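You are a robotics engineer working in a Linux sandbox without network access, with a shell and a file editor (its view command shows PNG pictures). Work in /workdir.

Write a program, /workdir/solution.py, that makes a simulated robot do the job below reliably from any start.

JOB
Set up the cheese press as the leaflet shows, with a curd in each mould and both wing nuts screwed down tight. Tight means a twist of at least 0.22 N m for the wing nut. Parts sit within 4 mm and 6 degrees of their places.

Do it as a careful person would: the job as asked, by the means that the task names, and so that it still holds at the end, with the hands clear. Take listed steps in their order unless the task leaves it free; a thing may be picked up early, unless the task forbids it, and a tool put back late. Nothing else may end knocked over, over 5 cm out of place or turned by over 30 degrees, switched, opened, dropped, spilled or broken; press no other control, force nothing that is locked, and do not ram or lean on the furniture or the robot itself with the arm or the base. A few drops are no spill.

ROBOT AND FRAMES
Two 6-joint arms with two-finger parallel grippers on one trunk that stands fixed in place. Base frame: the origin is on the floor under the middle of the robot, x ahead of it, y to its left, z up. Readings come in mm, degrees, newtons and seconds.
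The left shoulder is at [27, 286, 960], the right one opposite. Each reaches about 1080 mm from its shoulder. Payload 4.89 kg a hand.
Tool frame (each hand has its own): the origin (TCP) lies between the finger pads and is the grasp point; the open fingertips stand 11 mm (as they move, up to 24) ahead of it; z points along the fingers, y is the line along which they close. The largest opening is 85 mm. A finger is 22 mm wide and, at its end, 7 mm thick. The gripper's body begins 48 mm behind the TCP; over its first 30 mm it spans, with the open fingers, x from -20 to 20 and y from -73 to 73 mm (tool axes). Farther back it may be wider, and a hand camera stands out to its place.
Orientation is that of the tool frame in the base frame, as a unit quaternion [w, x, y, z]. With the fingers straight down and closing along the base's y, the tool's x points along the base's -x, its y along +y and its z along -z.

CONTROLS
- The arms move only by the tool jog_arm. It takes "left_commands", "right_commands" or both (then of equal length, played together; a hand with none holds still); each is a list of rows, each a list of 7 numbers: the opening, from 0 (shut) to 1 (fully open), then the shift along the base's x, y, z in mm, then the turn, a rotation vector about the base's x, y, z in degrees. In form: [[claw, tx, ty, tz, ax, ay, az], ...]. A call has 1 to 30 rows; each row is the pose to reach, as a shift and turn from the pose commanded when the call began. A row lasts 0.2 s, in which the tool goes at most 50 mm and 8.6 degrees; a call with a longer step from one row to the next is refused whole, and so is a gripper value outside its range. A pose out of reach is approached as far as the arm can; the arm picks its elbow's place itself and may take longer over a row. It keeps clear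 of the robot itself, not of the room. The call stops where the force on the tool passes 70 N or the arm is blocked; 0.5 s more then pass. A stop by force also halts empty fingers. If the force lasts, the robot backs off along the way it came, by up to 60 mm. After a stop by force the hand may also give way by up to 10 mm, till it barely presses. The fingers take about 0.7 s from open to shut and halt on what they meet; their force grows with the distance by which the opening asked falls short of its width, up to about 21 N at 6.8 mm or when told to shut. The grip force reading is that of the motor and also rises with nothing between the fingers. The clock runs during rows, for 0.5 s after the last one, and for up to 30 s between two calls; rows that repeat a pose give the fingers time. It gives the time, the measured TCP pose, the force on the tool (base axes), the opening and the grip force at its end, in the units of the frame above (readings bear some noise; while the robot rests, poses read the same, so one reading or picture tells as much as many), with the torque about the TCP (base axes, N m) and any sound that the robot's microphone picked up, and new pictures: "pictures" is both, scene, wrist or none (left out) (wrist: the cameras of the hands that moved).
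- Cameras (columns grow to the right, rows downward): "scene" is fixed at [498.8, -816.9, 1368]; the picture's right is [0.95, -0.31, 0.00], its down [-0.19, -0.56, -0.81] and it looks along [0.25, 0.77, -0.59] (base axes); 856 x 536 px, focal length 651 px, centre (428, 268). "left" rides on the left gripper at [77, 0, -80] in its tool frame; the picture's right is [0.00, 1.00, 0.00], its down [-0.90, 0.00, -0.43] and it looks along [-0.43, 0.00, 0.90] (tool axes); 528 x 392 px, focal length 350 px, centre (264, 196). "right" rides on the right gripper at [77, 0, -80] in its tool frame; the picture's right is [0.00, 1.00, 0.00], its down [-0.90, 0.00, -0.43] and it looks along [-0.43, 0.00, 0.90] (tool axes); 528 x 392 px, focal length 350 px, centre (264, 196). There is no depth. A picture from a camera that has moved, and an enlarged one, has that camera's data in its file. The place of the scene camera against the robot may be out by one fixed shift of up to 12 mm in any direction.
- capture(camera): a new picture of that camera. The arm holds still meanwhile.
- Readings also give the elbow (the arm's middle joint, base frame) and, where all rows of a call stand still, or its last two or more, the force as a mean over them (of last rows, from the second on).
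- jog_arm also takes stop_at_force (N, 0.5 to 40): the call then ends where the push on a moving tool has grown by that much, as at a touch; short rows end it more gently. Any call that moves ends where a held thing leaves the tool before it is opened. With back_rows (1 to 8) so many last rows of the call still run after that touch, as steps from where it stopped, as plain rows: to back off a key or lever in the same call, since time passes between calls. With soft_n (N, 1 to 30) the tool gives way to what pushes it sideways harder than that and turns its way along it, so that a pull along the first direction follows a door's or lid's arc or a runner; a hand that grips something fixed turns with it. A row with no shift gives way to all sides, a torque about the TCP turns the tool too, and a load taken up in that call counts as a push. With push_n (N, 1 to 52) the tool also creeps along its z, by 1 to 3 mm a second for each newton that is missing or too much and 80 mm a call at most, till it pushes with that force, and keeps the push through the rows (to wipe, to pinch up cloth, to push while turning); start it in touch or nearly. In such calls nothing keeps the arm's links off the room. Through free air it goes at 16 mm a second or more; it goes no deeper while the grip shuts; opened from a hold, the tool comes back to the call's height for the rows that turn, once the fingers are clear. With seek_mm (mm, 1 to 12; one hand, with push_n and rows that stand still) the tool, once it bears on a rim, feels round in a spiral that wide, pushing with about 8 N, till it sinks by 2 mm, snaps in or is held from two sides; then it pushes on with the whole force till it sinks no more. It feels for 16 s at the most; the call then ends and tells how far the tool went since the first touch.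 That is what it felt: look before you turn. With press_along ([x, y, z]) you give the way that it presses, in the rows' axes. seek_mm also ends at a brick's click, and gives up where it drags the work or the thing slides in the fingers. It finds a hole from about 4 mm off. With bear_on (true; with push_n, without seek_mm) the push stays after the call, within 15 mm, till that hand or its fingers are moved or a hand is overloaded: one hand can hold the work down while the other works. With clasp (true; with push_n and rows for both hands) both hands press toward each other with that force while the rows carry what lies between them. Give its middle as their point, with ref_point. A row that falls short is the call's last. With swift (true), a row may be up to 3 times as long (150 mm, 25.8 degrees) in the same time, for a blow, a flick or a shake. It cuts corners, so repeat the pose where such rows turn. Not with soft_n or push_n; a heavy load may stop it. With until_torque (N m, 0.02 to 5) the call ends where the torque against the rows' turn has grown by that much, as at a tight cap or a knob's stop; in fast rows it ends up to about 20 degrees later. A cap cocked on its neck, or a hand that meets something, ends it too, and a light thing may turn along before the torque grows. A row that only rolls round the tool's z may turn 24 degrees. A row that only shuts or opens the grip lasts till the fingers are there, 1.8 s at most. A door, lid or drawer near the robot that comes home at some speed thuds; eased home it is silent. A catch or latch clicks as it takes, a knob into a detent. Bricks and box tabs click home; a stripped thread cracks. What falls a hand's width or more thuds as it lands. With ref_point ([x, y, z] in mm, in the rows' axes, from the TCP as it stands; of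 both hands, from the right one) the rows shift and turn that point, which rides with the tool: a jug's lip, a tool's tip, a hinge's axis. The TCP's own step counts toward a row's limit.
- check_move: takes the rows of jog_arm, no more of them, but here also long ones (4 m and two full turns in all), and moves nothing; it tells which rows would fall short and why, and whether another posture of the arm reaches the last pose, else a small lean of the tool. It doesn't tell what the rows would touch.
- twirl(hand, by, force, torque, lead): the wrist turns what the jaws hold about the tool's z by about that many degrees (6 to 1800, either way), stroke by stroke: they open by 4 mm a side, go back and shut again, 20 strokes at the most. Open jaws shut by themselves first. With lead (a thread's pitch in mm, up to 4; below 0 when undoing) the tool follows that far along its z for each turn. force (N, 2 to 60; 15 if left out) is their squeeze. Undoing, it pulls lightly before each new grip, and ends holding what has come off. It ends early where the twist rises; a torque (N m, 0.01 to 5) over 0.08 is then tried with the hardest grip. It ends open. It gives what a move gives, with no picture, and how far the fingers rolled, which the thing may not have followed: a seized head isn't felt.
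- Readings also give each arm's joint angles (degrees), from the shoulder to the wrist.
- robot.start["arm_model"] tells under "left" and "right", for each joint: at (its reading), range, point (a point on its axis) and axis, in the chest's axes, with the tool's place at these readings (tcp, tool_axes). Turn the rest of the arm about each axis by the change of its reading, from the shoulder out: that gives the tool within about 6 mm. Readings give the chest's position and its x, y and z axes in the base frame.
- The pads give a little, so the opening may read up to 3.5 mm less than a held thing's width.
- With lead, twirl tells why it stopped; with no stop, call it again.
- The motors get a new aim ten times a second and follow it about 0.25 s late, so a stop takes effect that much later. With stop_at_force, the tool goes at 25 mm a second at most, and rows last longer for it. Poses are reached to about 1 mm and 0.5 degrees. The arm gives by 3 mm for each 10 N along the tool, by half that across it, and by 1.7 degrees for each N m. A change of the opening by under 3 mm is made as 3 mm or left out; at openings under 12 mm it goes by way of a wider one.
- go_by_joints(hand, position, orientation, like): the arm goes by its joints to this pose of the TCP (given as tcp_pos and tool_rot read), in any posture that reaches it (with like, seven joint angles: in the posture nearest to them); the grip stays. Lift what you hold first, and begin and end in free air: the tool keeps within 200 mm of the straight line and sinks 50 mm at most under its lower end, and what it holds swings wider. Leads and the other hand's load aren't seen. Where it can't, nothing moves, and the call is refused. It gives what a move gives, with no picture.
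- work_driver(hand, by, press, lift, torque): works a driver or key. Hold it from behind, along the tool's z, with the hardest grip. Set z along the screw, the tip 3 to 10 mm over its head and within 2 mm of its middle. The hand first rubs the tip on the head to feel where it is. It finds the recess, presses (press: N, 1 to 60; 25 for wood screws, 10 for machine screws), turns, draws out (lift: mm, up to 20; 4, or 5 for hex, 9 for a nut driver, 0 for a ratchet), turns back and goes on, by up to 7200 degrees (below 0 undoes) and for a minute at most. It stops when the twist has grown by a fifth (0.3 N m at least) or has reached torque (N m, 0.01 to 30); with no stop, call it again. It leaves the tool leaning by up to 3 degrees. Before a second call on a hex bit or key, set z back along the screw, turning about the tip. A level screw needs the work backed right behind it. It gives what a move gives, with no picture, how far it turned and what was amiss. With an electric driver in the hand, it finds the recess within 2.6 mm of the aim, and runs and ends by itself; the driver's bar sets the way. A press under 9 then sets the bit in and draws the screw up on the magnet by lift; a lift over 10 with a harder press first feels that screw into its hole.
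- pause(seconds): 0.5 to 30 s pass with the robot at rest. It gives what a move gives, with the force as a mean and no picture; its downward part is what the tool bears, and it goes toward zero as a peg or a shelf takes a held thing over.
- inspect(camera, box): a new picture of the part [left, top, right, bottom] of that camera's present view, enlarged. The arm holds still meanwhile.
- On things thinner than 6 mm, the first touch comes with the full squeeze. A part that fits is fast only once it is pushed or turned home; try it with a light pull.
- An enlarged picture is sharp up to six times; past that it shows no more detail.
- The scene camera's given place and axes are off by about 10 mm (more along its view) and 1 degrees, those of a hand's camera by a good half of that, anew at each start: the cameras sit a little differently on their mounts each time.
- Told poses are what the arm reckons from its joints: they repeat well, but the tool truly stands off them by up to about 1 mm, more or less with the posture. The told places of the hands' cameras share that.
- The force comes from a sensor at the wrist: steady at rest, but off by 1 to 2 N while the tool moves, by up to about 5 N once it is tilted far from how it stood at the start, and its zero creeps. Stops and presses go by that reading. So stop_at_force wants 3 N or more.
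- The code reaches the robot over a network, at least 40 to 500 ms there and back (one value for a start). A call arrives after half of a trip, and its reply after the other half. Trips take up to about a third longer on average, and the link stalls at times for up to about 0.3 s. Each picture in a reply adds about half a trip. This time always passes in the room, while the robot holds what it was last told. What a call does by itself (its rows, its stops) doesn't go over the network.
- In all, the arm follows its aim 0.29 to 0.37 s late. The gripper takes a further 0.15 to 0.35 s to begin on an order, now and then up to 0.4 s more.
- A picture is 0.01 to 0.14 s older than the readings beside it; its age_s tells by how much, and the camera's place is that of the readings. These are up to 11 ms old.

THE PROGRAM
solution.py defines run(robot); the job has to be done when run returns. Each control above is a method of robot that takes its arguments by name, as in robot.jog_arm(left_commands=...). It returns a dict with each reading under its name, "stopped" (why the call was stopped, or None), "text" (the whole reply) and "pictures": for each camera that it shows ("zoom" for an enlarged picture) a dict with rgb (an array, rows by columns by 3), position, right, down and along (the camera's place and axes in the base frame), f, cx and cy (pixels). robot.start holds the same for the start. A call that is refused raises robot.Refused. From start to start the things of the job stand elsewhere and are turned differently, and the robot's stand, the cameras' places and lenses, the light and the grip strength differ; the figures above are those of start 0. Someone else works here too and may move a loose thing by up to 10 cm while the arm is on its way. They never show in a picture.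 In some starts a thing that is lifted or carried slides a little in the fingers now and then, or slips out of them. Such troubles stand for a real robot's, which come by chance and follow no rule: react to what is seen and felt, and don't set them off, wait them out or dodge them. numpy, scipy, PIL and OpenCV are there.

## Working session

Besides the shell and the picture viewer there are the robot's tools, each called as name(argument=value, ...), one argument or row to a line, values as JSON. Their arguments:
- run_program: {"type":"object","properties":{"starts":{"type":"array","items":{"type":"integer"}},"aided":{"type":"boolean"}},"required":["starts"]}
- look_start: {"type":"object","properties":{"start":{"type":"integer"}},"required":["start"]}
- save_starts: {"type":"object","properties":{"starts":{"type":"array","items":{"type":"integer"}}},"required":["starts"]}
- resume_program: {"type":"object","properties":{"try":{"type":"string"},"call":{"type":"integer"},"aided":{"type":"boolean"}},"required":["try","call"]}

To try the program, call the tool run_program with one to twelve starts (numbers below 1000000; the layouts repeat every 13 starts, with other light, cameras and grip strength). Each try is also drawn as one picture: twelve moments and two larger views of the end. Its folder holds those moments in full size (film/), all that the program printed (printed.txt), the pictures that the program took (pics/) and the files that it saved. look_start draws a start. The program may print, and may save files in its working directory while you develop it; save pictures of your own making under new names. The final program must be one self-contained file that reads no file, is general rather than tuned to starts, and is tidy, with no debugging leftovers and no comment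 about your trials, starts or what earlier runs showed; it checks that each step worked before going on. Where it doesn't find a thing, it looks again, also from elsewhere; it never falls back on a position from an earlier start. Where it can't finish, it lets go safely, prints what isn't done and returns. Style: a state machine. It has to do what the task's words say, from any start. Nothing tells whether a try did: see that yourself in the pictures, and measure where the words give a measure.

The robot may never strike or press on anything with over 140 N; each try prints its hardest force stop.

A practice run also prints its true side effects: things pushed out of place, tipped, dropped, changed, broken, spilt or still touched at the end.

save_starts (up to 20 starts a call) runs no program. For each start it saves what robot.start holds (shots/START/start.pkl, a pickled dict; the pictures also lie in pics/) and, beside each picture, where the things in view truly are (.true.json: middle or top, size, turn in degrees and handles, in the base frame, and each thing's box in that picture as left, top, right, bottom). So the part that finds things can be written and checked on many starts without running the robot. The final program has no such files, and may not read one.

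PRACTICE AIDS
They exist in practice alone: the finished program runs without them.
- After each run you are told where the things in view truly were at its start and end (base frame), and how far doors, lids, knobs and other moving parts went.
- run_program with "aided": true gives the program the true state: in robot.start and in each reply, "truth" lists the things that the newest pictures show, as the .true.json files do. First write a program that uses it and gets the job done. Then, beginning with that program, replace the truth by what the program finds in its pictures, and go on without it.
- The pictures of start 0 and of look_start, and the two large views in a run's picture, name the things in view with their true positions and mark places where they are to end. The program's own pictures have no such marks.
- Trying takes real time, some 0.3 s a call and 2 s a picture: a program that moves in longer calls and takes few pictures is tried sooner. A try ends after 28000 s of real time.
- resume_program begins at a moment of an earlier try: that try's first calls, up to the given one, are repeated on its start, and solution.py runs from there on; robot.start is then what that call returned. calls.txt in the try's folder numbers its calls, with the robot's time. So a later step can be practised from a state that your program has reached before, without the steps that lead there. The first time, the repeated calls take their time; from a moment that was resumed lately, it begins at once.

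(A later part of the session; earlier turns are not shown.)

```bash
cd /workdir; ls; ls dev; wc -l dev/*.py; cat dev/build.sh; mkdir -p dev/bak27 && cp dev/[a-h]_*.py dev/x_dbg.py dev/bak27/
```

```text
dev
pics
runs
shots
solution.py
start0
P.pkl
a_geom.py
b_shape.py
bak22
bak23
bak24
bak26
base0.py
build.sh
c_kind.py
cal.pkl
cal2.pkl
d_view.py
dv.py
e_scene.py
ed.py
f_plan.py
g_arm.py
h_job.py
h_job_v1.txt
layouts.pkl
loc0.py
mont.py
ng.py
p1.py
pan0.py
pv.py
st.py
t1.py
t2.py
t3.py
t4.py
t5.py
t6.py
t7.py
t8.py
t9.py
x_dbg.py
x_id.py
x_id_old.py
x_rec.py
   166 dev/a_geom.py
   338 dev/b_shape.py
    31 dev/base0.py
   117 dev/c_kind.py
   281 dev/d_view.py
     8 dev/dv.py
   258 dev/e_scene.py
     4 dev/ed.py
   343 dev/f_plan.py
   106 dev/g_arm.py
   753 dev/h_job.py
    22 dev/loc0.py
    13 dev/mont.py
    13 dev/ng.py
    21 dev/p1.py
    12 dev/pan0.py
    32 dev/pv.py
    19 dev/st.py
    26 dev/t1.py
    52 dev/t2.py
    29 dev/t3.py
    35 dev/t4.py
    22 dev/t5.py
    28 dev/t6.py
    12 dev/t7.py
    35 dev/t8.py
    10 dev/t9.py
   154 dev/x_dbg.py
    35 dev/x_id.py
   116 dev/x_id_old.py
    46 dev/x_rec.py
  3137 total
#!/bin/bash
# build.sh [final | "opt dict" [run call]]
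cd /workdir/dev
cat a_geom.py b_shape.py c_kind.py d_view.py e_scene.py f_plan.py g_arm.py h_job.py > ../solution.py
if [ "$1" != final ]; then cat x_dbg.py >> ../solution.py; echo "OPT=dict($1)" >> ../solution.py
 if [ -n "$2" ]; then echo "RESUME=('$2',$3)" >> ../solution.py; else echo "RESUME=None" >> ../solution.py; fi; fi
```

```bash
cd /workdir; cat dev/h_job.py | sed -n 1,420p
```

```text
# ---------------------------------------------------------------- the job

LIKELY_HEIGHT = 742.0
BAR_TOP, PITCH, SNUG, TIGHT = 174.0, 1.25, 0.12, 0.35
WING_OPENING, FORK_OPENING, FORK_PLAY = WING_SPAN + 14, 22.0, 25.0
MOST_ROLL, HOLDING_FORCE, DRAGGING_FORCE = 155.0, 20.0, 4.0
MOST_STEPS, MOST_HANDLINGS, MOST_REVIEWS, MOST_TROUBLES, MOST_STROKES = 900, 60, 14, 25, 100
# Where a part that sticks on its way in is tried next: along and across the camera's view.
PECKS = ((0, 0), (1.3, 0), (-1.3, 0), (0, 1.3), (0, -1.3), (2.6, 0), (-2.6, 0))


class Seat:
    """A place in the press: its kind of part, x and height on the base, how far the part sinks past the rim, how far
    the hand may lean, and from how high the part finds its own way down."""

    def __init__(self, kind, x, z, depth, most_lean, free_fall=4.0):
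        self.kind, self.x, self.z, self.depth, self.most_lean, self.free_fall = kind, x, z, depth, most_lean, free_fall
        self.on_post, self.thing, self.snug, self.tight = z + depth == POST_TOP, None, False, False


def seats_in_order():
    pockets, posts = (-POCKET_X, POCKET_X), (-POST_X, POST_X)
    return ([Seat(PAN, 0, 28, 5, 42, 2.25)] + [Seat(MOULD, x, 32, 13, 22) for x in pockets]
            + [Seat(CURD, x, 32, 58, 22, 15) for x in pockets] + [Seat(FOLLOWER, x, 80, 10, 32) for x in pockets]
            + [Seat(WOODEN_BAR, 0, 118, 76, 15)] + [Seat(SPRING, x, 132, 62, 22, 42) for x in posts]
            + [Seat(RED_BAR, 0, 162, 32, 15)] + [Seat(NUT, x, 182, 12, 22) for x in posts])


class Job:
    """The state machine. Each state is a method that returns the next one."""

    def __init__(self, robot):
        self.robot, self.arms = robot, [Arm(robot, "left"), Arm(robot, "right")]
        self.scene, self.seats = None, seats_in_order()
        self.thing = self.seat = self.site = self.grasp = self.taken_from = self.last_seen = None
        self.worker = self.holder = None
        self.arm, self.views, self.failed = self.arms[0], [], []
        self.steps = self.handlings = self.drags = self.losses = self.reviews = 0
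        self.troubles = self.mishaps = self.strokes = 0

    def run(self):
        state = self.survey
        while state:
            self.steps += 1
            try:
                state = self.finish() if self.steps == MOST_STEPS else state()
            except (Trouble, self.robot.Refused) as trouble:
                print("Trouble:", trouble)
                self.troubles += 1
                state = self.recover if self.troubles < MOST_TROUBLES and self.steps < MOST_STEPS else self.finish
                if self.troubles > MOST_TROUBLES + 2:
                    state = self.report

    @property
    def base(self):
        return self.scene.all(BASE)[0]

    def placed(self):
        return [seat.thing for seat in self.seats if seat.thing]

    def loose(self, *kinds):
        return [thing for thing in self.scene.things if thing.kind in kinds and thing not in self.placed()]

    def nearest_arm(self, things):
        middle = np.mean([thing.middle for thing in things], axis=0)
        return min(self.arms, key=lambda arm: np.linalg.norm(middle - arm.kinematics.root))

    # -------------------------------------------------------------- moving and looking

    def park(self, arm):
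        if not arm.parked:
            arm.follow(route(self.scene, arm, arm.home, swept_hand(arm.width), step=45))

    def travel(self, arm, goal, opening=FULL_OPENING):
        """Takes a hand to a pose, with what it holds, after the other one has got out of the way."""
        if not self.holder:
            self.park(self.arms[arm is self.arms[0]])
        self.arm = arm
        if self.grasp:
            balls = np.vstack([hand_balls(self.grasp.width), self.thing.kind.balls(self.grasp.held)])
            arm.follow(route(self.scene, arm, goal, balls, [self.thing], 6 if self.thing.kind is BASE else 25))
        else:
            arm.asked = opening
            arm.follow(route(self.scene, arm, goal, swept_hand(max(opening, arm.width)), step=45))

    def overview(self, arm, target, yaw, lean=0.0):
        """A picture of the target from high above, the hand leaning outward as far as its reach demands."""
        outward = np.cross(unit((target - arm.kinematics.root) * (1, 1, 0)), Z)
        tools = hand_pose((0, 0, 0), yaw, np.arange(lean, 45, 3)[:, None] * outward)
        cameras = tools @ MOUNT
        tools = shifted(tools, target - cameras[:, :3, 3] - 400 * cameras[:, :3, 2])
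        tools[:, 2, 3] = np.maximum(tools[:, 2, 3], target[2] + 270)
        goal = tools[np.argmax(np.minimum(arm.kinematics.spare(tools), 10))]
        if self.scene:
            self.travel(arm, goal)
        else:
            arm.move(goal, 45)
        return arm.look()

    def sweep(self, turn_by=0.0):
        """Pictures of the whole board and what is round it."""
        views = []
        for arm in sorted(self.arms, key=lambda arm: arm.parked):
            for x, y, yaw, lean in ((270, -40, 0, 0), (290, 60, -80, 10), (40, 90, -85, 15), (20, -30, 0, 0),
                                    (60, 20, 65, 10), (270, 50, 80, 10)):
                target = apply(self.scene.board.place, (-arm.sign * x, y, BOARD_THICKNESS))
                views.append(self.overview(arm, target, arm.sign * yaw + turn_by, lean))
        return views

    def close_look(self, thing, unlike=(), border=20.0):
        """An enlarged picture of a thing by the better placed camera, from another side than the views in unlike."""
        sights = [view.place[:3, 2] for view in unlike]
        options = [(*viewpoint(self.scene, arm, thing.middle, 270, sights), arm) for arm in self.arms]
        near = self.nearest_arm([thing])
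        cost, tool, arm = min(options, key=lambda o: o[0] + 2 * (o[2] is not near) + 1.5 * o[2].parked)
        if not np.isfinite(cost):
            raise Trouble(f"no view of the {thing.kind.name}")
        self.travel(arm, tool)
        return arm.zoom(apply(thing.place, thing.kind.hull), border)

    def examine(self, thing):
        """Corrects the place of a thing by close looks from two sides. Returns whether it is there."""
        self.views = [self.close_look(thing)]
        self.views.append(self.close_look(thing, self.views))
        seen = self.scene.pin_down(thing, self.views)
        if seen.score > LEAST_SCORE:
            thing.place = seen.place
        return seen.score > LEAST_SCORE

    def check_press(self, views):
        """Corrects the place of the press if the pictures show it; the farther off, the clearer they have to."""
        base = self.scene.refit(self.base, views)
        way = np.abs(apply(base.place, BASE.hull) - apply(self.base.place, BASE.hull)).max()
        shows = base.score > min(LEAST_SCORE + way / 50, 0.65)
        if shows:
            self.move_press(base.place)
        return shows

    def move_press(self, place):
        """Notes that the base stands at place, and with it all that is fitted."""
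        change = place @ inverse(self.base.place)
        self.base.place = place
        for thing in self.placed():
            thing.place = change @ thing.place

    def find_missing(self, views):
        """Searches for the parts that are not known, first where and as they are likely to lie."""
        searches = [(kind, 130 * (kind is not WOODEN_BAR), False) for kind in PARTS] + [(kind, 130, True) for kind in PARTS]
        for kind, margin, thorough in searches:
            wanted = kind.count - len(self.scene.all(kind))
            if wanted:
                self.scene.search(kind, views, wanted, margin, thorough)

    # -------------------------------------------------------------- states: finding and choosing

    def survey(self):
        """Finds the board and the base, calibrates the hand cameras, and finds the parts."""
        self.scene, views = None, []
        for arm in self.arms:
            target = np.array([790, arm.sign * 260, LIKELY_HEIGHT])
            own = [self.overview(arm, target, arm.sign * yaw + 10 * self.troubles) for yaw in (-30, 30)]
            arm.camera.balance(own)
            views += own
            if arm is self.arms[0]:
                arm.move(arm.home, 45)
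        board = rough_board(views, LIKELY_HEIGHT)
        if board is None:
            raise Trouble("the board is not in sight")
        self.scene = Scene(board)
        views += self.sweep()
        for arm in self.arms:
            own = [view for view in views if view.camera is arm.camera]
            arm.camera.balance(own)
            calibrate_on_fingers(arm.camera, own)
        self.scene.board.place = rough_board(views, LIKELY_HEIGHT)
        if not self.scene.settle(views):
            raise Trouble("the base is not in sight")
        self.find_missing(views)
        return self.choose

    def review(self):
        """Looks everything over again, each time from elsewhere, and with care where a thing was last seen."""
        self.reviews += 1
        views = self.sweep((0, 25, -25)[self.reviews % 3])
        if self.last_seen:
            arm, spot = self.nearest_arm([self.last_seen]), np.r_[self.last_seen.middle[:2], LIKELY_HEIGHT]
            views += [self.overview(arm, spot, heading(spot - arm.kinematics.root) + yaw) for yaw in (-75, 0, 75)]
        places = [self.base.place] + [thing.place for thing in Scene(self.scene.board.place).search(BASE, views, 1, 60)]
        fits = []
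        for place in places:
            self.move_press(max(place @ BASE.spins, key=lambda spun: spun[:3, 0] @ places[0][:3, 0]))
            fits.append(self.scene.refit(self.base, views))
        self.move_press(max(fits, key=lambda base: base.support).place)
        self.scene.things = [thing for thing in self.scene.things if thing not in self.loose(*PARTS)]
        self.find_missing(views)
        return self.choose

    def choose(self):
        """Picks the next thing to move: the base and what is in its way, then the parts in the leaflet's order."""
        self.thing = self.seat = self.site = None
        self.mishaps = 0
        empty = [seat for seat in self.seats if not seat.thing]
        if not empty:
            return self.hold_base
        if any(len(self.scene.all(kind)) < kind.count for kind in PARTS) and self.reviews < 2:
            return self.review
        if self.handlings > MOST_HANDLINGS:
            return self.finish
        if not self.loose(empty[0].kind):
            return self.review if self.reviews < MOST_REVIEWS else self.finish
        if len(empty) == len(self.seats):
            self.thing = self.plan_site()
        if not self.thing:
            candidates = self.loose(empty[0].kind)
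            self.thing = min(candidates, key=lambda t: tilt(t.place) + np.linalg.norm(t.middle - self.base.middle) / 10)
            root = self.nearest_arm(candidates).kinematics.root
            self.seat = max((seat for seat in empty if seat.kind is empty[0].kind),
                            key=lambda seat: np.linalg.norm(apply(self.base.place, (seat.x, 0, 0)) - root))
        return self.locate

    def plan_site(self):
        """Chooses where the base is to stand. Returns what has to be moved for that, or None."""
        loose = self.loose(*PARTS)
        post_arm, pocket_arm = (self.nearest_arm(self.scene.all(kind) or loose) for kind in (NUT, MOULD))
        places, costs = base_sites(self.scene, post_arm, pocket_arm)
        if np.isfinite(costs[0]):
            return None
        places, costs = places[np.isfinite(costs)], costs[np.isfinite(costs)]
        gaps = np.array([gaps_to_base(places, thing.kind.balls(thing.place)[:, :3]) for thing in loose])
        costs += np.sum(np.maximum(45 - gaps, 0) / 15 + 20 * (gaps < 10), axis=0)
        costs += 100 * (gaps_to_base(places, apply(self.scene.board.place, BOARD.surface)) < 10)
        best = np.argmin(costs)
        self.site = places[best]
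        return loose[np.argmin(gaps[:, best])] if gaps[:, best].min() < 10 else self.base

    def locate(self):
        """Measures the thing closely before it is taken."""
        return self.take if self.examine(self.thing) else self.lose_track

    def lose_track(self):
        print(f"The {self.thing.kind.name} is not where it was.")
        self.last_seen = self.thing
        self.losses += 1
        return self.review if self.thing.kind is BASE or self.losses % 4 == 0 else self.look_nearby

    def look_nearby(self):
        """Searches for the thing round the place where it was, from three sides."""
        thing, views = self.thing, []
        for _ in range(3):
            views.append(self.close_look(thing, views, 110))
        self.scene.things.remove(thing)
        return self.choose if self.scene.search(thing.kind, views, 1, 200, True) else self.review

    # -------------------------------------------------------------- states: taking and setting down

    def goal(self, seat):
        """Where a part belongs, and the part that it sits in, if any, each as last seen."""
        host = {MOULD: PAN, CURD: MOULD, FOLLOWER: MOULD}.get(seat.kind)
        goal = self.base.place @ pose(position=(seat.x, 0, seat.z))
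        for other in self.seats:
            if other.kind is host and other.x in (0, seat.x):
                offset = other.thing.place[:3, 3] - apply(self.base.place, (other.x, 0, 0))
                return shifted(goal, offset * (1, 1, 0)), other.thing
        return goal, None

    def rim(self, seat):
        return self.base.place[2, 3] + seat.z + seat.depth

    def final_placing(self, grasp):
        """Cost and tool pose for putting the thing straight where it belongs."""
        kind, seat = self.thing.kind, self.seat
        if kind is BASE:
            return best_placing(self.scene, grasp, self.thing, self.site @ kind.spins, most_lean=20)
        if not seat:
            return np.inf, None
        spins = MOULD.spins if kind is NUT else kind.spins
        floor = self.rim(seat) + 2.5 if kind is CURD else -np.inf
        return best_placing(self.scene, grasp, self.thing, self.goal(seat)[0] @ spins, 0.0, seat.depth + 15,
                            seat.most_lean, floor, 40)

    def spots(self, arms):
        reserved = [] if self.site is None else Thing(BASE, self.site).solids()
        return free_spots(self.scene, arms, self.thing, reserved)

    def plan_grasp(self):
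        """The best grasp that takes the thing to its place or, failing that, to a better one on the board, or None."""
        options = [grasp for arm in self.arms for grasp in grasps(self.scene, arm, self.thing)]
        for grasp in options:
            grasp.cost += 1.5 * grasp.arm.parked + 1.5 * self.failed.count((self.thing.kind, grasp.family))
        options.sort(key=lambda grasp: grasp.cost)
        spots = {arm: self.spots([arm]) for arm in self.arms}
        for placing in (self.final_placing, lambda g: best_setting_down(self.scene, g, self.thing, spots[g.arm])):
            best, least = None, np.inf
            for grasp in options:
                cost, grasp.release = placing(grasp) if grasp.cost < least else (np.inf, None)
                if grasp.cost + cost < least:
                    best, least = grasp, grasp.cost + cost
            if best:
                return best
        return None

    def worth_tipping(self):
        """Whether the thing is a nut on its hub that can be tipped onto its wings, and from there be stood up."""
        nut = self.thing
        if nut.kind is not NUT or abs(tilt(nut.place) - 90) > 18 or abs(nut.place[2, 0]) > 0.5:
            return False
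        if all(np.isinf(plan_tipping(self.scene, arm, nut)[0]) for arm in self.arms):
            return False
        grasp = self.grasp_at(on_wing_tips(self.scene, nut))
        return bool(grasp and grasp.rights_it)

    def last_look(self, arm, tool, opening):
        """Brings the hand before the thing and measures it again. If it has moved, returns the state for that."""
        thing, before = self.thing, self.thing.place
        self.travel(arm, backed(tool, BACK_OFF), opening)
        view = arm.zoom(apply(thing.place, thing.kind.hull))
        now = self.scene.refit(thing, [view])
        if now.score < 0.35:
            return self.lose_track
        if np.linalg.norm(now.middle - thing.middle) > 4:
            thing.place = now.place
            return self.locate
        self.views = [old for old in self.views if old.camera is arm.camera] + [view]
        self.scene.measure(thing, self.views)
        return self.take if thing.kind.turned(before, thing.place) > 4 else None

    def take(self):
        """Grips the thing and lifts it."""
        self.handlings += 1
        thing, grasp = self.thing, self.plan_grasp()
        if not (grasp and grasp.rights_it) and self.worth_tipping():
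            return self.tip_over
        if not grasp:
            return self.drag
        arm, before = grasp.arm, thing.middle
        instead = self.last_look(arm, grasp.tool, grasp.opening)
        if instead:
            return instead
        tool = shifted(grasp.tool, (thing.middle - before) * (1, 1, not grasp.at_ground))
        if not self.grip(grasp, tool):
            print(f"The fingers did not get the {thing.kind.name}.")
            self.failed.append((thing.kind, grasp.family))
            arm.set_fingers(grasp.opening)
            arm.move(backed(arm.tool, BACK_OFF))
            self.mishaps += 1
            return self.locate if self.mishaps < 2 else self.lose_track
        self.grasp, self.taken_from = grasp, thing.place
        if grasp.at_ground:
            return self.stand_up
        arm.move(shifted(arm.tool, (15 if thing.kind is BASE else 25) * Z), 6)
        return self.carry

    def grasp_at(self, place):
        """The grasp that the thing would get if it lay at that place."""
        self.thing.place, place = place, self.thing.place
        grasp = self.plan_grasp()
        self.thing.place = place
        return grasp

    def plan_drag(self, arm):
        """Tool pose and way for a drag after which the thing can be gripped or, failing that, for another each time."""
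        thing, plans = self.thing, []
        for way in ways_to_drag(self.scene, arm, thing)[:16] if thing.kind is not BASE else ():
            tool = dragging_pose(self.scene, arm, thing, way)
            if tool is not None:
                if self.grasp_at(shifted(thing.place, 0.8 * way)):
                    return tool, way
                plans.append((tool, way))
        if not plans:
            raise Trouble(f"no way to take the {thing.kind.name}")
        return plans[self.drags % len(plans)]

    def drag(self):
        """Draws a thing that can't be gripped where it lies to a place with more room."""
        thing, arm = self.thing, self.nearest_arm([self.thing])
        tool, way = self.plan_drag(arm)
        self.drags += 1
        self.travel(arm, backed(tool, BACK_OFF), 0)
        if arm.feel(tool, 4) is not None or arm.feel(shifted(tool, -14 * Z), 3, 14) is not None:
            arm.press(arm.kinematics.between(arm.tool, shifted(arm.tool, way), 2.5), DRAGGING_FORCE)
            thing.place = shifted(thing.place, way)
        arm.move(shifted(arm.tool, 30 * Z))
        self.last_seen = thing
        return self.look_nearby

    def tip_over(self):
        """Presses the wings of a lying nut to the ground. It stays so, and then their tips are easy to grip."""
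        nut = self.thing
        plans = [(*plan_tipping(self.scene, arm, nut), arm) for arm in self.arms]
        _, tool, arm = min(plans, key=lambda plan: plan[0] + 1.5 * plan[2].parked)
        before = nut.middle
        instead = self.last_look(arm, tool, TIPPING_OPENING)
        if instead:
            return instead
        tool = shifted(tool, (nut.middle - before) * (1, 1, 0))
        start = shifted(tool, 6 * Z - 4.5 * unit(nut.place[:3, 2] * (1, 1, 0)))
        arm.move(shifted(start, 15 * Z))
        if arm.feel(start, 4, 10) is None and arm.feel(tool, 3, 8) is None:
            arm.feel(shifted(tool, -2.5 * Z), 3)
        arm.move(shifted(arm.tool, 30 * Z), 6)
        nut.place = on_wing_tips(self.scene, nut)
        return self.look_nearby

    def stand_up(self):
        """Puts a fallen nut on its foot. It creeps out of a grip at the very fingertips, so this is one move."""
        self.travel(self.arm, shifted(self.grasp.release, 1.0 * Z))
        self.let_go()
        return self.check_set_down

    def grip(self, grasp, tool):
        """Brings the fingers round the thing, feeling for the ground if need be, and shuts them. Returns success."""
        arm = grasp.arm
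        if (arm.feel(tool, 5) or 0) > 2.5:
            return False
        if grasp.at_ground:
            advance = (pad_tip(grasp.width) - pad_tip(arm.width)) * -tool[2, 2]
            arm.feel(shifted(tool, -(advance + 4) * Z), 3, 12)
            tool = shifted(tool, np.clip(arm.tool[2, 3] + advance + 0.9 - tool[2, 3], -1.5, 1.5) * Z)
```

```bash
cd /workdir; cat dev/h_job.py | sed -n 420,760p
```

```text
            tool = shifted(tool, np.clip(arm.tool[2, 3] + advance + 0.9 - tool[2, 3], -1.5, 1.5) * Z)
            arm.move(shifted(tool, -0.4 * Z), 2)
        if self.thing.kind is CURD:
            arm.grip_softly(grasp.width)
        else:
            arm.set_fingers(0)
        grasp.held = grasp.as_taken = shifted(grasp.held, (inverse(arm.tool) @ tool)[:3, 3] * (1, 0, 1))
        return -4.5 < arm.width - grasp.width < 3

    def look_at_held(self, also=np.zeros((0, 3))):
        """Finds how the thing sits in the fingers; it may have slid or turned. Returns the picture."""
        grasp, kind = self.grasp, self.thing.kind
        if not grasp.holds:
            raise Trouble(f"the {kind.name} has left the fingers")
        self.thing.place = self.arm.tool @ grasp.held
        view = self.arm.zoom(np.vstack([apply(self.thing.place, kind.hull), also]), 15)
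        if kind is BASE:
            best, slid = self.scene.refit(self.thing, [view], (6, 6, 2, 1, 1, 8), 30), True
        else:
            best, slid = fit_in_hand(kind, view, grasp.as_taken, grasp.width)
        if best.support < 0.35:
            raise Trouble(f"the {kind.name} doesn't show in the fingers")
        grasp.held, self.thing.place = inverse(view.tool) @ best.place, best.place
        if slid:
            grasp.as_taken = grasp.held
        return view

    def carry(self):
        """Sees how the thing is held, and takes it to its place if it can go there."""
        self.look_at_held()
        cost, tool = self.final_placing(self.grasp)
        if not np.isfinite(cost):
            return self.set_aside
        if self.thing.kind is BASE:
            return self.set_down(tool)
        self.travel(self.arm, self.looking_pose(tool))
        return self.fit_in

    def set_aside(self):
        """Puts the thing on a free spot of the board, from where it can be taken in a better way, or else back."""
        user = self.nearest_arm([self.base] + self.loose(self.thing.kind))
        spots = self.spots([self.arm, user]) or self.spots([self.arm])
        cost, tool = best_setting_down(self.scene, self.grasp, self.thing, spots)
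        if not np.isfinite(cost):
            cost, tool = best_placing(self.scene, self.grasp, self.thing, self.taken_from[None])
        if not np.isfinite(cost):
            raise Trouble(f"no place to put the {self.thing.kind.name}")
        return self.set_down(tool)

    def set_down(self, tool):
        """Takes the thing to where this tool pose puts it, and lowers it unless it has shifted on the way."""
        self.travel(self.arm, shifted(tool, 20 * Z))
        planned = apply(self.arm.tool @ self.grasp.held, self.thing.kind.hull)
        self.look_at_held()
        if np.abs(apply(self.thing.place, self.thing.kind.hull) - planned).max() > 12:
            return self.carry
        self.lower_and_let_go()
        return self.check_set_down

    def lower_and_let_go(self):
        thing, arm = self.thing, self.arm
        gap = self.scene.gap(thing.kind, arm.tool @ self.grasp.held, leave_out=thing)[0]
        arm.feel(shifted(arm.tool, -(gap + 8) * Z), 6 if thing.kind is BASE else 3, 12)
        self.let_go()

    def let_go(self):
        self.thing.place = self.arm.tool @ self.grasp.held
        self.arm.set_fingers(self.grasp.opening)
        self.grasp = None
        self.arm.move(backed(self.arm.tool, BACK_OFF))

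    def check_set_down(self):
        """Sees where the thing has come to stand."""
        thing = self.thing
        self.scene.let_settle(thing, 6 if thing.kind.bar else 12)
        if not (self.examine(thing) if thing.kind is BASE else self.scene.measure(thing, [self.close_look(thing)])):
            return self.lose_track
        return self.review if self.mishaps else self.choose

    # -------------------------------------------------------------- states: fitting a part

    def over_seat(self, tool):
        """The tool pose raised until the camera sees the seat under the held part."""
        return shifted(tool, (self.rim(self.seat) + (26 if self.seat.on_post else 8) - (tool @ self.grasp.held)[2, 3]) * Z)

    def looking_pose(self, tool):
        """The same, but beside the posts for a bar, which would hide them."""
        inward = tool[:3, 1] * np.sign(tool[:3, 1] @ (self.arm.kinematics.root - tool[:3, 3]))
        return shifted(self.over_seat(tool), 45 * self.seat.kind.bar * inward)

    def aim(self):
        """Measures the press, the held part and its seat. Returns the pose that the part is to get."""
        seat, arm, thing = self.seat, self.arm, self.thing
        thing.place = arm.tool @ self.grasp.held
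        press_shows = self.check_press([arm.look()])
        goal, host = self.goal(seat)
        if seat.on_post:
            posts = [self.base.place @ pose(position=(x, 0, 0)) for x in ((seat.x,) if seat.x else (-POST_X, POST_X))]
            post = Thing(POST, min(posts, key=lambda place: apart(place, arm.tool @ MOUNT)))
            view = self.look_at_held(apply(post.place, POST.hull))
            found = fit(POST.shape, post.place, [view], (1, 1, 0.4, 0.02, 0.02, 0.02), CLOSE_REACHES, self.scene.solids([self.base]))
            seen = found.support > 0.5 and found.count > 15
            goal = shifted(goal, (found.place[:3, 3] - post.place[:3, 3]) * (seen, seen, 0))
        else:
            view = self.look_at_held(apply(goal, MOULD.hull))
            seen = host and self.scene.measure(host, [view], (1.5, 1.5, 0.05, 0.02, 0.02, 1), 3)
            goal = self.goal(seat)[0]
        if not (seen or press_shows):
            raise Trouble("the press is not where it was")
        upright = levelled(thing.place, thing.middle)[:3, :3]
        if seat.kind.round or seat.kind is NUT:
            return pose(upright, goal[:3, 3])
        return max(goal @ seat.kind.spins, key=lambda place: place[:3, 0] @ upright[:, 0])

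    def line_up(self):
        """Brings the part upright over its seat. Returns the tool pose that seats it."""
        seat, grasp, arm = self.seat, self.grasp, self.arm
        for _ in range(3):
            tool = self.aim() @ inverse(grasp.held)
            if arm.miss(self.looking_pose(tool)) < 7:
                break
            others = self.scene.obstacles([self.thing] + self.placed())
            if not np.isfinite(rate(arm, tool[None], [self.over_seat(tool)[None]], grasp.balls - (0, 0, 0, 3), others)[0]):
                raise Trouble(f"the {seat.kind.name} can't go in as it is held")
            arm.move(self.looking_pose(tool), 5)
        if seat.kind.bar:
            arm.move(self.over_seat(tool), 10)
        return tool

    def fit_in(self):
        """Lowers the part until it rests in its seat, and lets go. A curd is let down the last stretch."""
        seat, grasp, arm = self.seat, self.grasp, self.arm
        for along, across in PECKS:
            tool = shifted(self.line_up(), along * unit(np.cross(arm.tool[:3, 1], Z)))
            if seat.kind.bar:
                tool = turned_about(tool, np.degrees(across / (2 * POST_X)) * Z, apply(tool, MOUNT[:3, 3]))
            else:
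                tool = shifted(tool, across * tool[:3, 1])
            arm.move(shifted(tool, (seat.depth + 5) * Z), 6)
            if seat.kind is CURD:
                short = self.rim(seat) + 2.5 - apply(tool, grasp.balls[:, :3])[:, 2].min()
                left = arm.feel(shifted(tool, max(short, 0) * Z), 5) or 0
            else:
                left = (arm.feel(shifted(tool, -3 * Z), 5, 6) or 0) - 3
            if not grasp.holds or left < seat.free_fall:
                place = tool @ grasp.held
                self.let_go()
                self.thing.place = place
                return self.check_fitted
            print(f"The {seat.kind.name} stuck {left:.1f} mm over its seat.")
            arm.move(self.over_seat(arm.tool), 6)
            arm.move(self.looking_pose(tool), 10)
        raise Trouble(f"the {seat.kind.name} does not go in")

    def sits_right(self, place, most_tilt):
        """Whether the part is in its seat at that place. A nut may be screwed part of the way down."""
        goal, kind = self.goal(self.seat)[0], self.seat.kind
        height, askew = place[2, 3] - goal[2, 3], wrap(heading(place[:3, 0]) - heading(goal[:3, 0]), 180)
        return (apart(place, goal) < 4 and (-12 if kind is NUT else -3.5) < height < 3.5 and tilt(place) < most_tilt
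                and (kind.round or kind is NUT or abs(askew) < 4))

    def check_fitted(self):
        """Looks whether the part sits where it belongs. The long parts, and any in doubt, get a second check."""
        thing = self.thing
        seen = self.scene.refit(thing, [self.arm.zoom(apply(thing.place, thing.kind.hull))], (2, 2, 0.7, 0.7, 0.7, 3), 3)
        if thing.kind is PAN or thing.kind.bar or seen.support < 0.65 or not self.sits_right(seen.place, 3):
            return self.check_again
        return self.accept(seen.place)

    def check_again(self):
        """Measures the part from two other sides, and the press with it."""
        thing = self.thing
        if not self.examine(thing):
            return self.lose_track
        if thing.kind.bar:
            self.check_press(self.views)
        if self.sits_right(thing.place, 2.5 if thing.kind is PAN else 6):
            return self.accept(thing.place)
        print(f"The {thing.kind.name} does not sit right.")
        return self.choose

    def accept(self, place):
        """Notes the part as fitted."""
        height = self.goal(self.seat)[0][2, 3]
        self.thing.place = levelled(place, place[:3, 3])
        self.thing.place[2, 3] = min(place[2, 3], height) if self.thing.kind is NUT else height
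        self.seat.thing, self.last_seen = self.thing, None
        return self.choose

    # -------------------------------------------------------------- states: the wing nuts

    def nut_seats(self):
        return [seat for seat in self.seats if seat.kind is NUT]

    def hold_base(self):
        """One hand presses the base onto the board, or it would turn with the nuts that the other hand screws down."""
        tops = np.array([seat.thing.middle + 30 * Z for seat in self.nut_seats()])
        self.worker = max(self.arms, key=lambda arm: arm.kinematics.spare(arm.facing(tops)).min())
        arm = self.arms[self.worker is self.arms[0]]
        tool = pressing_pose(self.scene, arm, room_for_turning(self.worker, tops))
        if tool is not None:
            self.travel(arm, backed(tool, BACK_OFF), 0)
            base = self.scene.refit(self.base, [arm.look()])
            if base.support < 0.4 or apart(base.place, self.base.place) > 5:
                raise Trouble("the press is not where it was")
            arm.move(tool)
            if arm.feel(shifted(tool, -22 * Z), 4, 22) is None:
                raise Trouble("the fingers do not meet the base")
            self.holder = arm
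            arm.press(np.array([arm.tool] * 8), HOLDING_FORCE, bear_on=True)
        return self.choose_nut

    def release_base(self):
        arm, self.holder = self.holder, None
        if arm:
            arm.move(shifted(backed(arm.tool, 20), 10 * Z), 6)

    def choose_nut(self):
        """Picks the higher of the nuts that are not tight; they go down in turns, so that the bars stay level."""
        slack = [seat for seat in self.nut_seats() if not seat.tight]
        if not slack or self.strokes > MOST_STROKES:
            return self.finish
        self.seat = max(slack, key=lambda seat: seat.thing.place[2, 3])
        self.thing = self.seat.thing
        return self.reach_nut

    def fork(self):
        """The tool pose, with the wrist wound back, in which the fingers stand beside the hub and behind the wings."""
        place = self.thing.place
        tools = hand_pose(apply(place, (0, 0, 5 + pad_tip(FORK_OPENING))), heading(place[:3, 0]) + np.array([-15, 165]))
        rolls = self.worker.kinematics.solve(tools)[1]
        return tools[np.argmin(np.where(rolls > -MOST_ROLL, rolls, np.inf))]

    def look_at_nut(self, slack, spread):
        """Corrects the place of the nut on its post. Returns whether it shows there."""
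        nut = self.thing
        return self.scene.measure(nut, [self.worker.zoom(apply(nut.place, NUT.hull))], (*slack, 0.05, 0.05, 10), spread)

    def doubt_nut(self):
        """Takes both hands off the press, to see from elsewhere whether the nut is still on its post."""
        self.losses += 1
        self.worker.move(shifted(self.worker.tool, 30 * Z))
        self.release_base()
        self.seat.thing = None
        return self.check_again

    def reach_nut(self):
        """Brings the open fingers down round the wings."""
        arm = self.worker
        self.travel(arm, shifted(self.fork(), 30 * Z), WING_OPENING)
        if not self.look_at_nut((1, 1, 0.5), 4):
            return self.doubt_nut
        arm.move(shifted(self.fork(), 20 * Z))
        if (arm.feel(self.fork(), 5) or 0) > 2.5:
            raise Trouble("the fingers do not get round the wing nut")
        return self.turn_nut

    def turn_nut(self):
        """One stroke of up to half a turn: fast while the nut runs freely, slowly up to the full twist near the bar."""
        arm, seat, nut = self.worker, self.seat, self.thing
        other, = [other for other in self.nut_seats() if other is not seat]
        bar_top = self.base.place[2, 3] + BAR_TOP
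        self.strokes += 1
        seat.snug |= nut.place[2, 3] < bar_top + 0.8
        rate, twist = (4, TIGHT) if seat.snug else (15, SNUG)
        start = arm.wrist_roll()
        angle = min(180 + FORK_PLAY, MOST_ROLL - start, 30 * rate)
        arm.set_fingers(FORK_OPENING)
        resists = "torque" in (arm.roll(angle, rate, PITCH * angle / 360, until_torque=twist) or "")
        turned = max(arm.wrist_roll() - start - FORK_PLAY, 0)
        nut.place = flat_pose(*nut.place[:2, 3], nut.place[2, 3] - PITCH * turned / 360, heading(nut.place[:3, 0]) - turned)
        seat.tight, seat.snug = resists and seat.snug, resists or seat.snug
        other.tight &= turned < 20
        arm.set_fingers(WING_OPENING)
        ahead = nut.place[2, 3] < min(bar_top + 0.8, other.thing.place[2, 3] - 0.3) and not other.tight
        if seat.tight or ahead or self.strokes > MOST_STROKES:
            arm.move(shifted(arm.tool, 30 * Z))
            return self.choose_nut
        return self.wind_back

    def wind_back(self):
        """Turns the open hand back for the next stroke."""
        arm = self.worker
        arm.roll(arm.wrist_roll(self.fork()) - arm.wrist_roll(), 23)
        if not self.look_at_nut((0.2, 0.2, 0.15), 1):
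            return self.doubt_nut
        if arm.miss(self.fork()) > 2:
            arm.move(self.fork())
        return self.turn_nut

    # -------------------------------------------------------------- states: mishaps and the end

    def recover(self):
        """Gets the hand free, puts down what it still holds, and has everything looked over."""
        arm = self.arm
        self.mishaps += 1
        self.release_base()
        if not self.scene or not self.scene.all(BASE):
            for arm in self.arms:
                arm.move(arm.home, 45)
            return self.survey
        if self.grasp and self.grasp.holds:
            if self.mishaps < 3:
                arm.move(shifted(arm.tool, 10 * Z), 5)
                return self.set_aside
            self.lower_and_let_go()
        elif self.grasp:
            self.let_go()
            if self.seat and apart(self.thing.place, self.goal(self.seat)[0]) < 25:
                self.thing.place = shifted(self.thing.place, self.goal(self.seat)[0][:3, 3] - self.thing.place[:3, 3])
                return self.check_fitted
        elif arm.tool[2, 3] < self.scene.table + 260:
            arm.set_fingers(max(arm.width, arm.asked, WING_OPENING * (self.strokes > 0)))
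            arm.move(backed(arm.tool, BACK_OFF))
        self.last_seen = self.thing
        return self.review

    def finish(self):
        """Leaves the hands empty and clear."""
        self.release_base()
        if self.grasp:
            self.lower_and_let_go()
        for arm in sorted(self.arms, key=lambda arm: arm is not self.arm) if self.scene else ():
            self.park(arm)
        return self.report

    def report(self):
        undone = [f"a {seat.kind.name} is not fitted" for seat in self.seats if not seat.thing]
        undone += ["a wing nut is not tight" for seat in self.seats if seat.kind is NUT and not seat.tight]
        print("Not done: " + "; ".join(undone) + "." if undone else "The press is set up and both wing nuts are tight.")


def run(robot):
    Job(robot).run()
```

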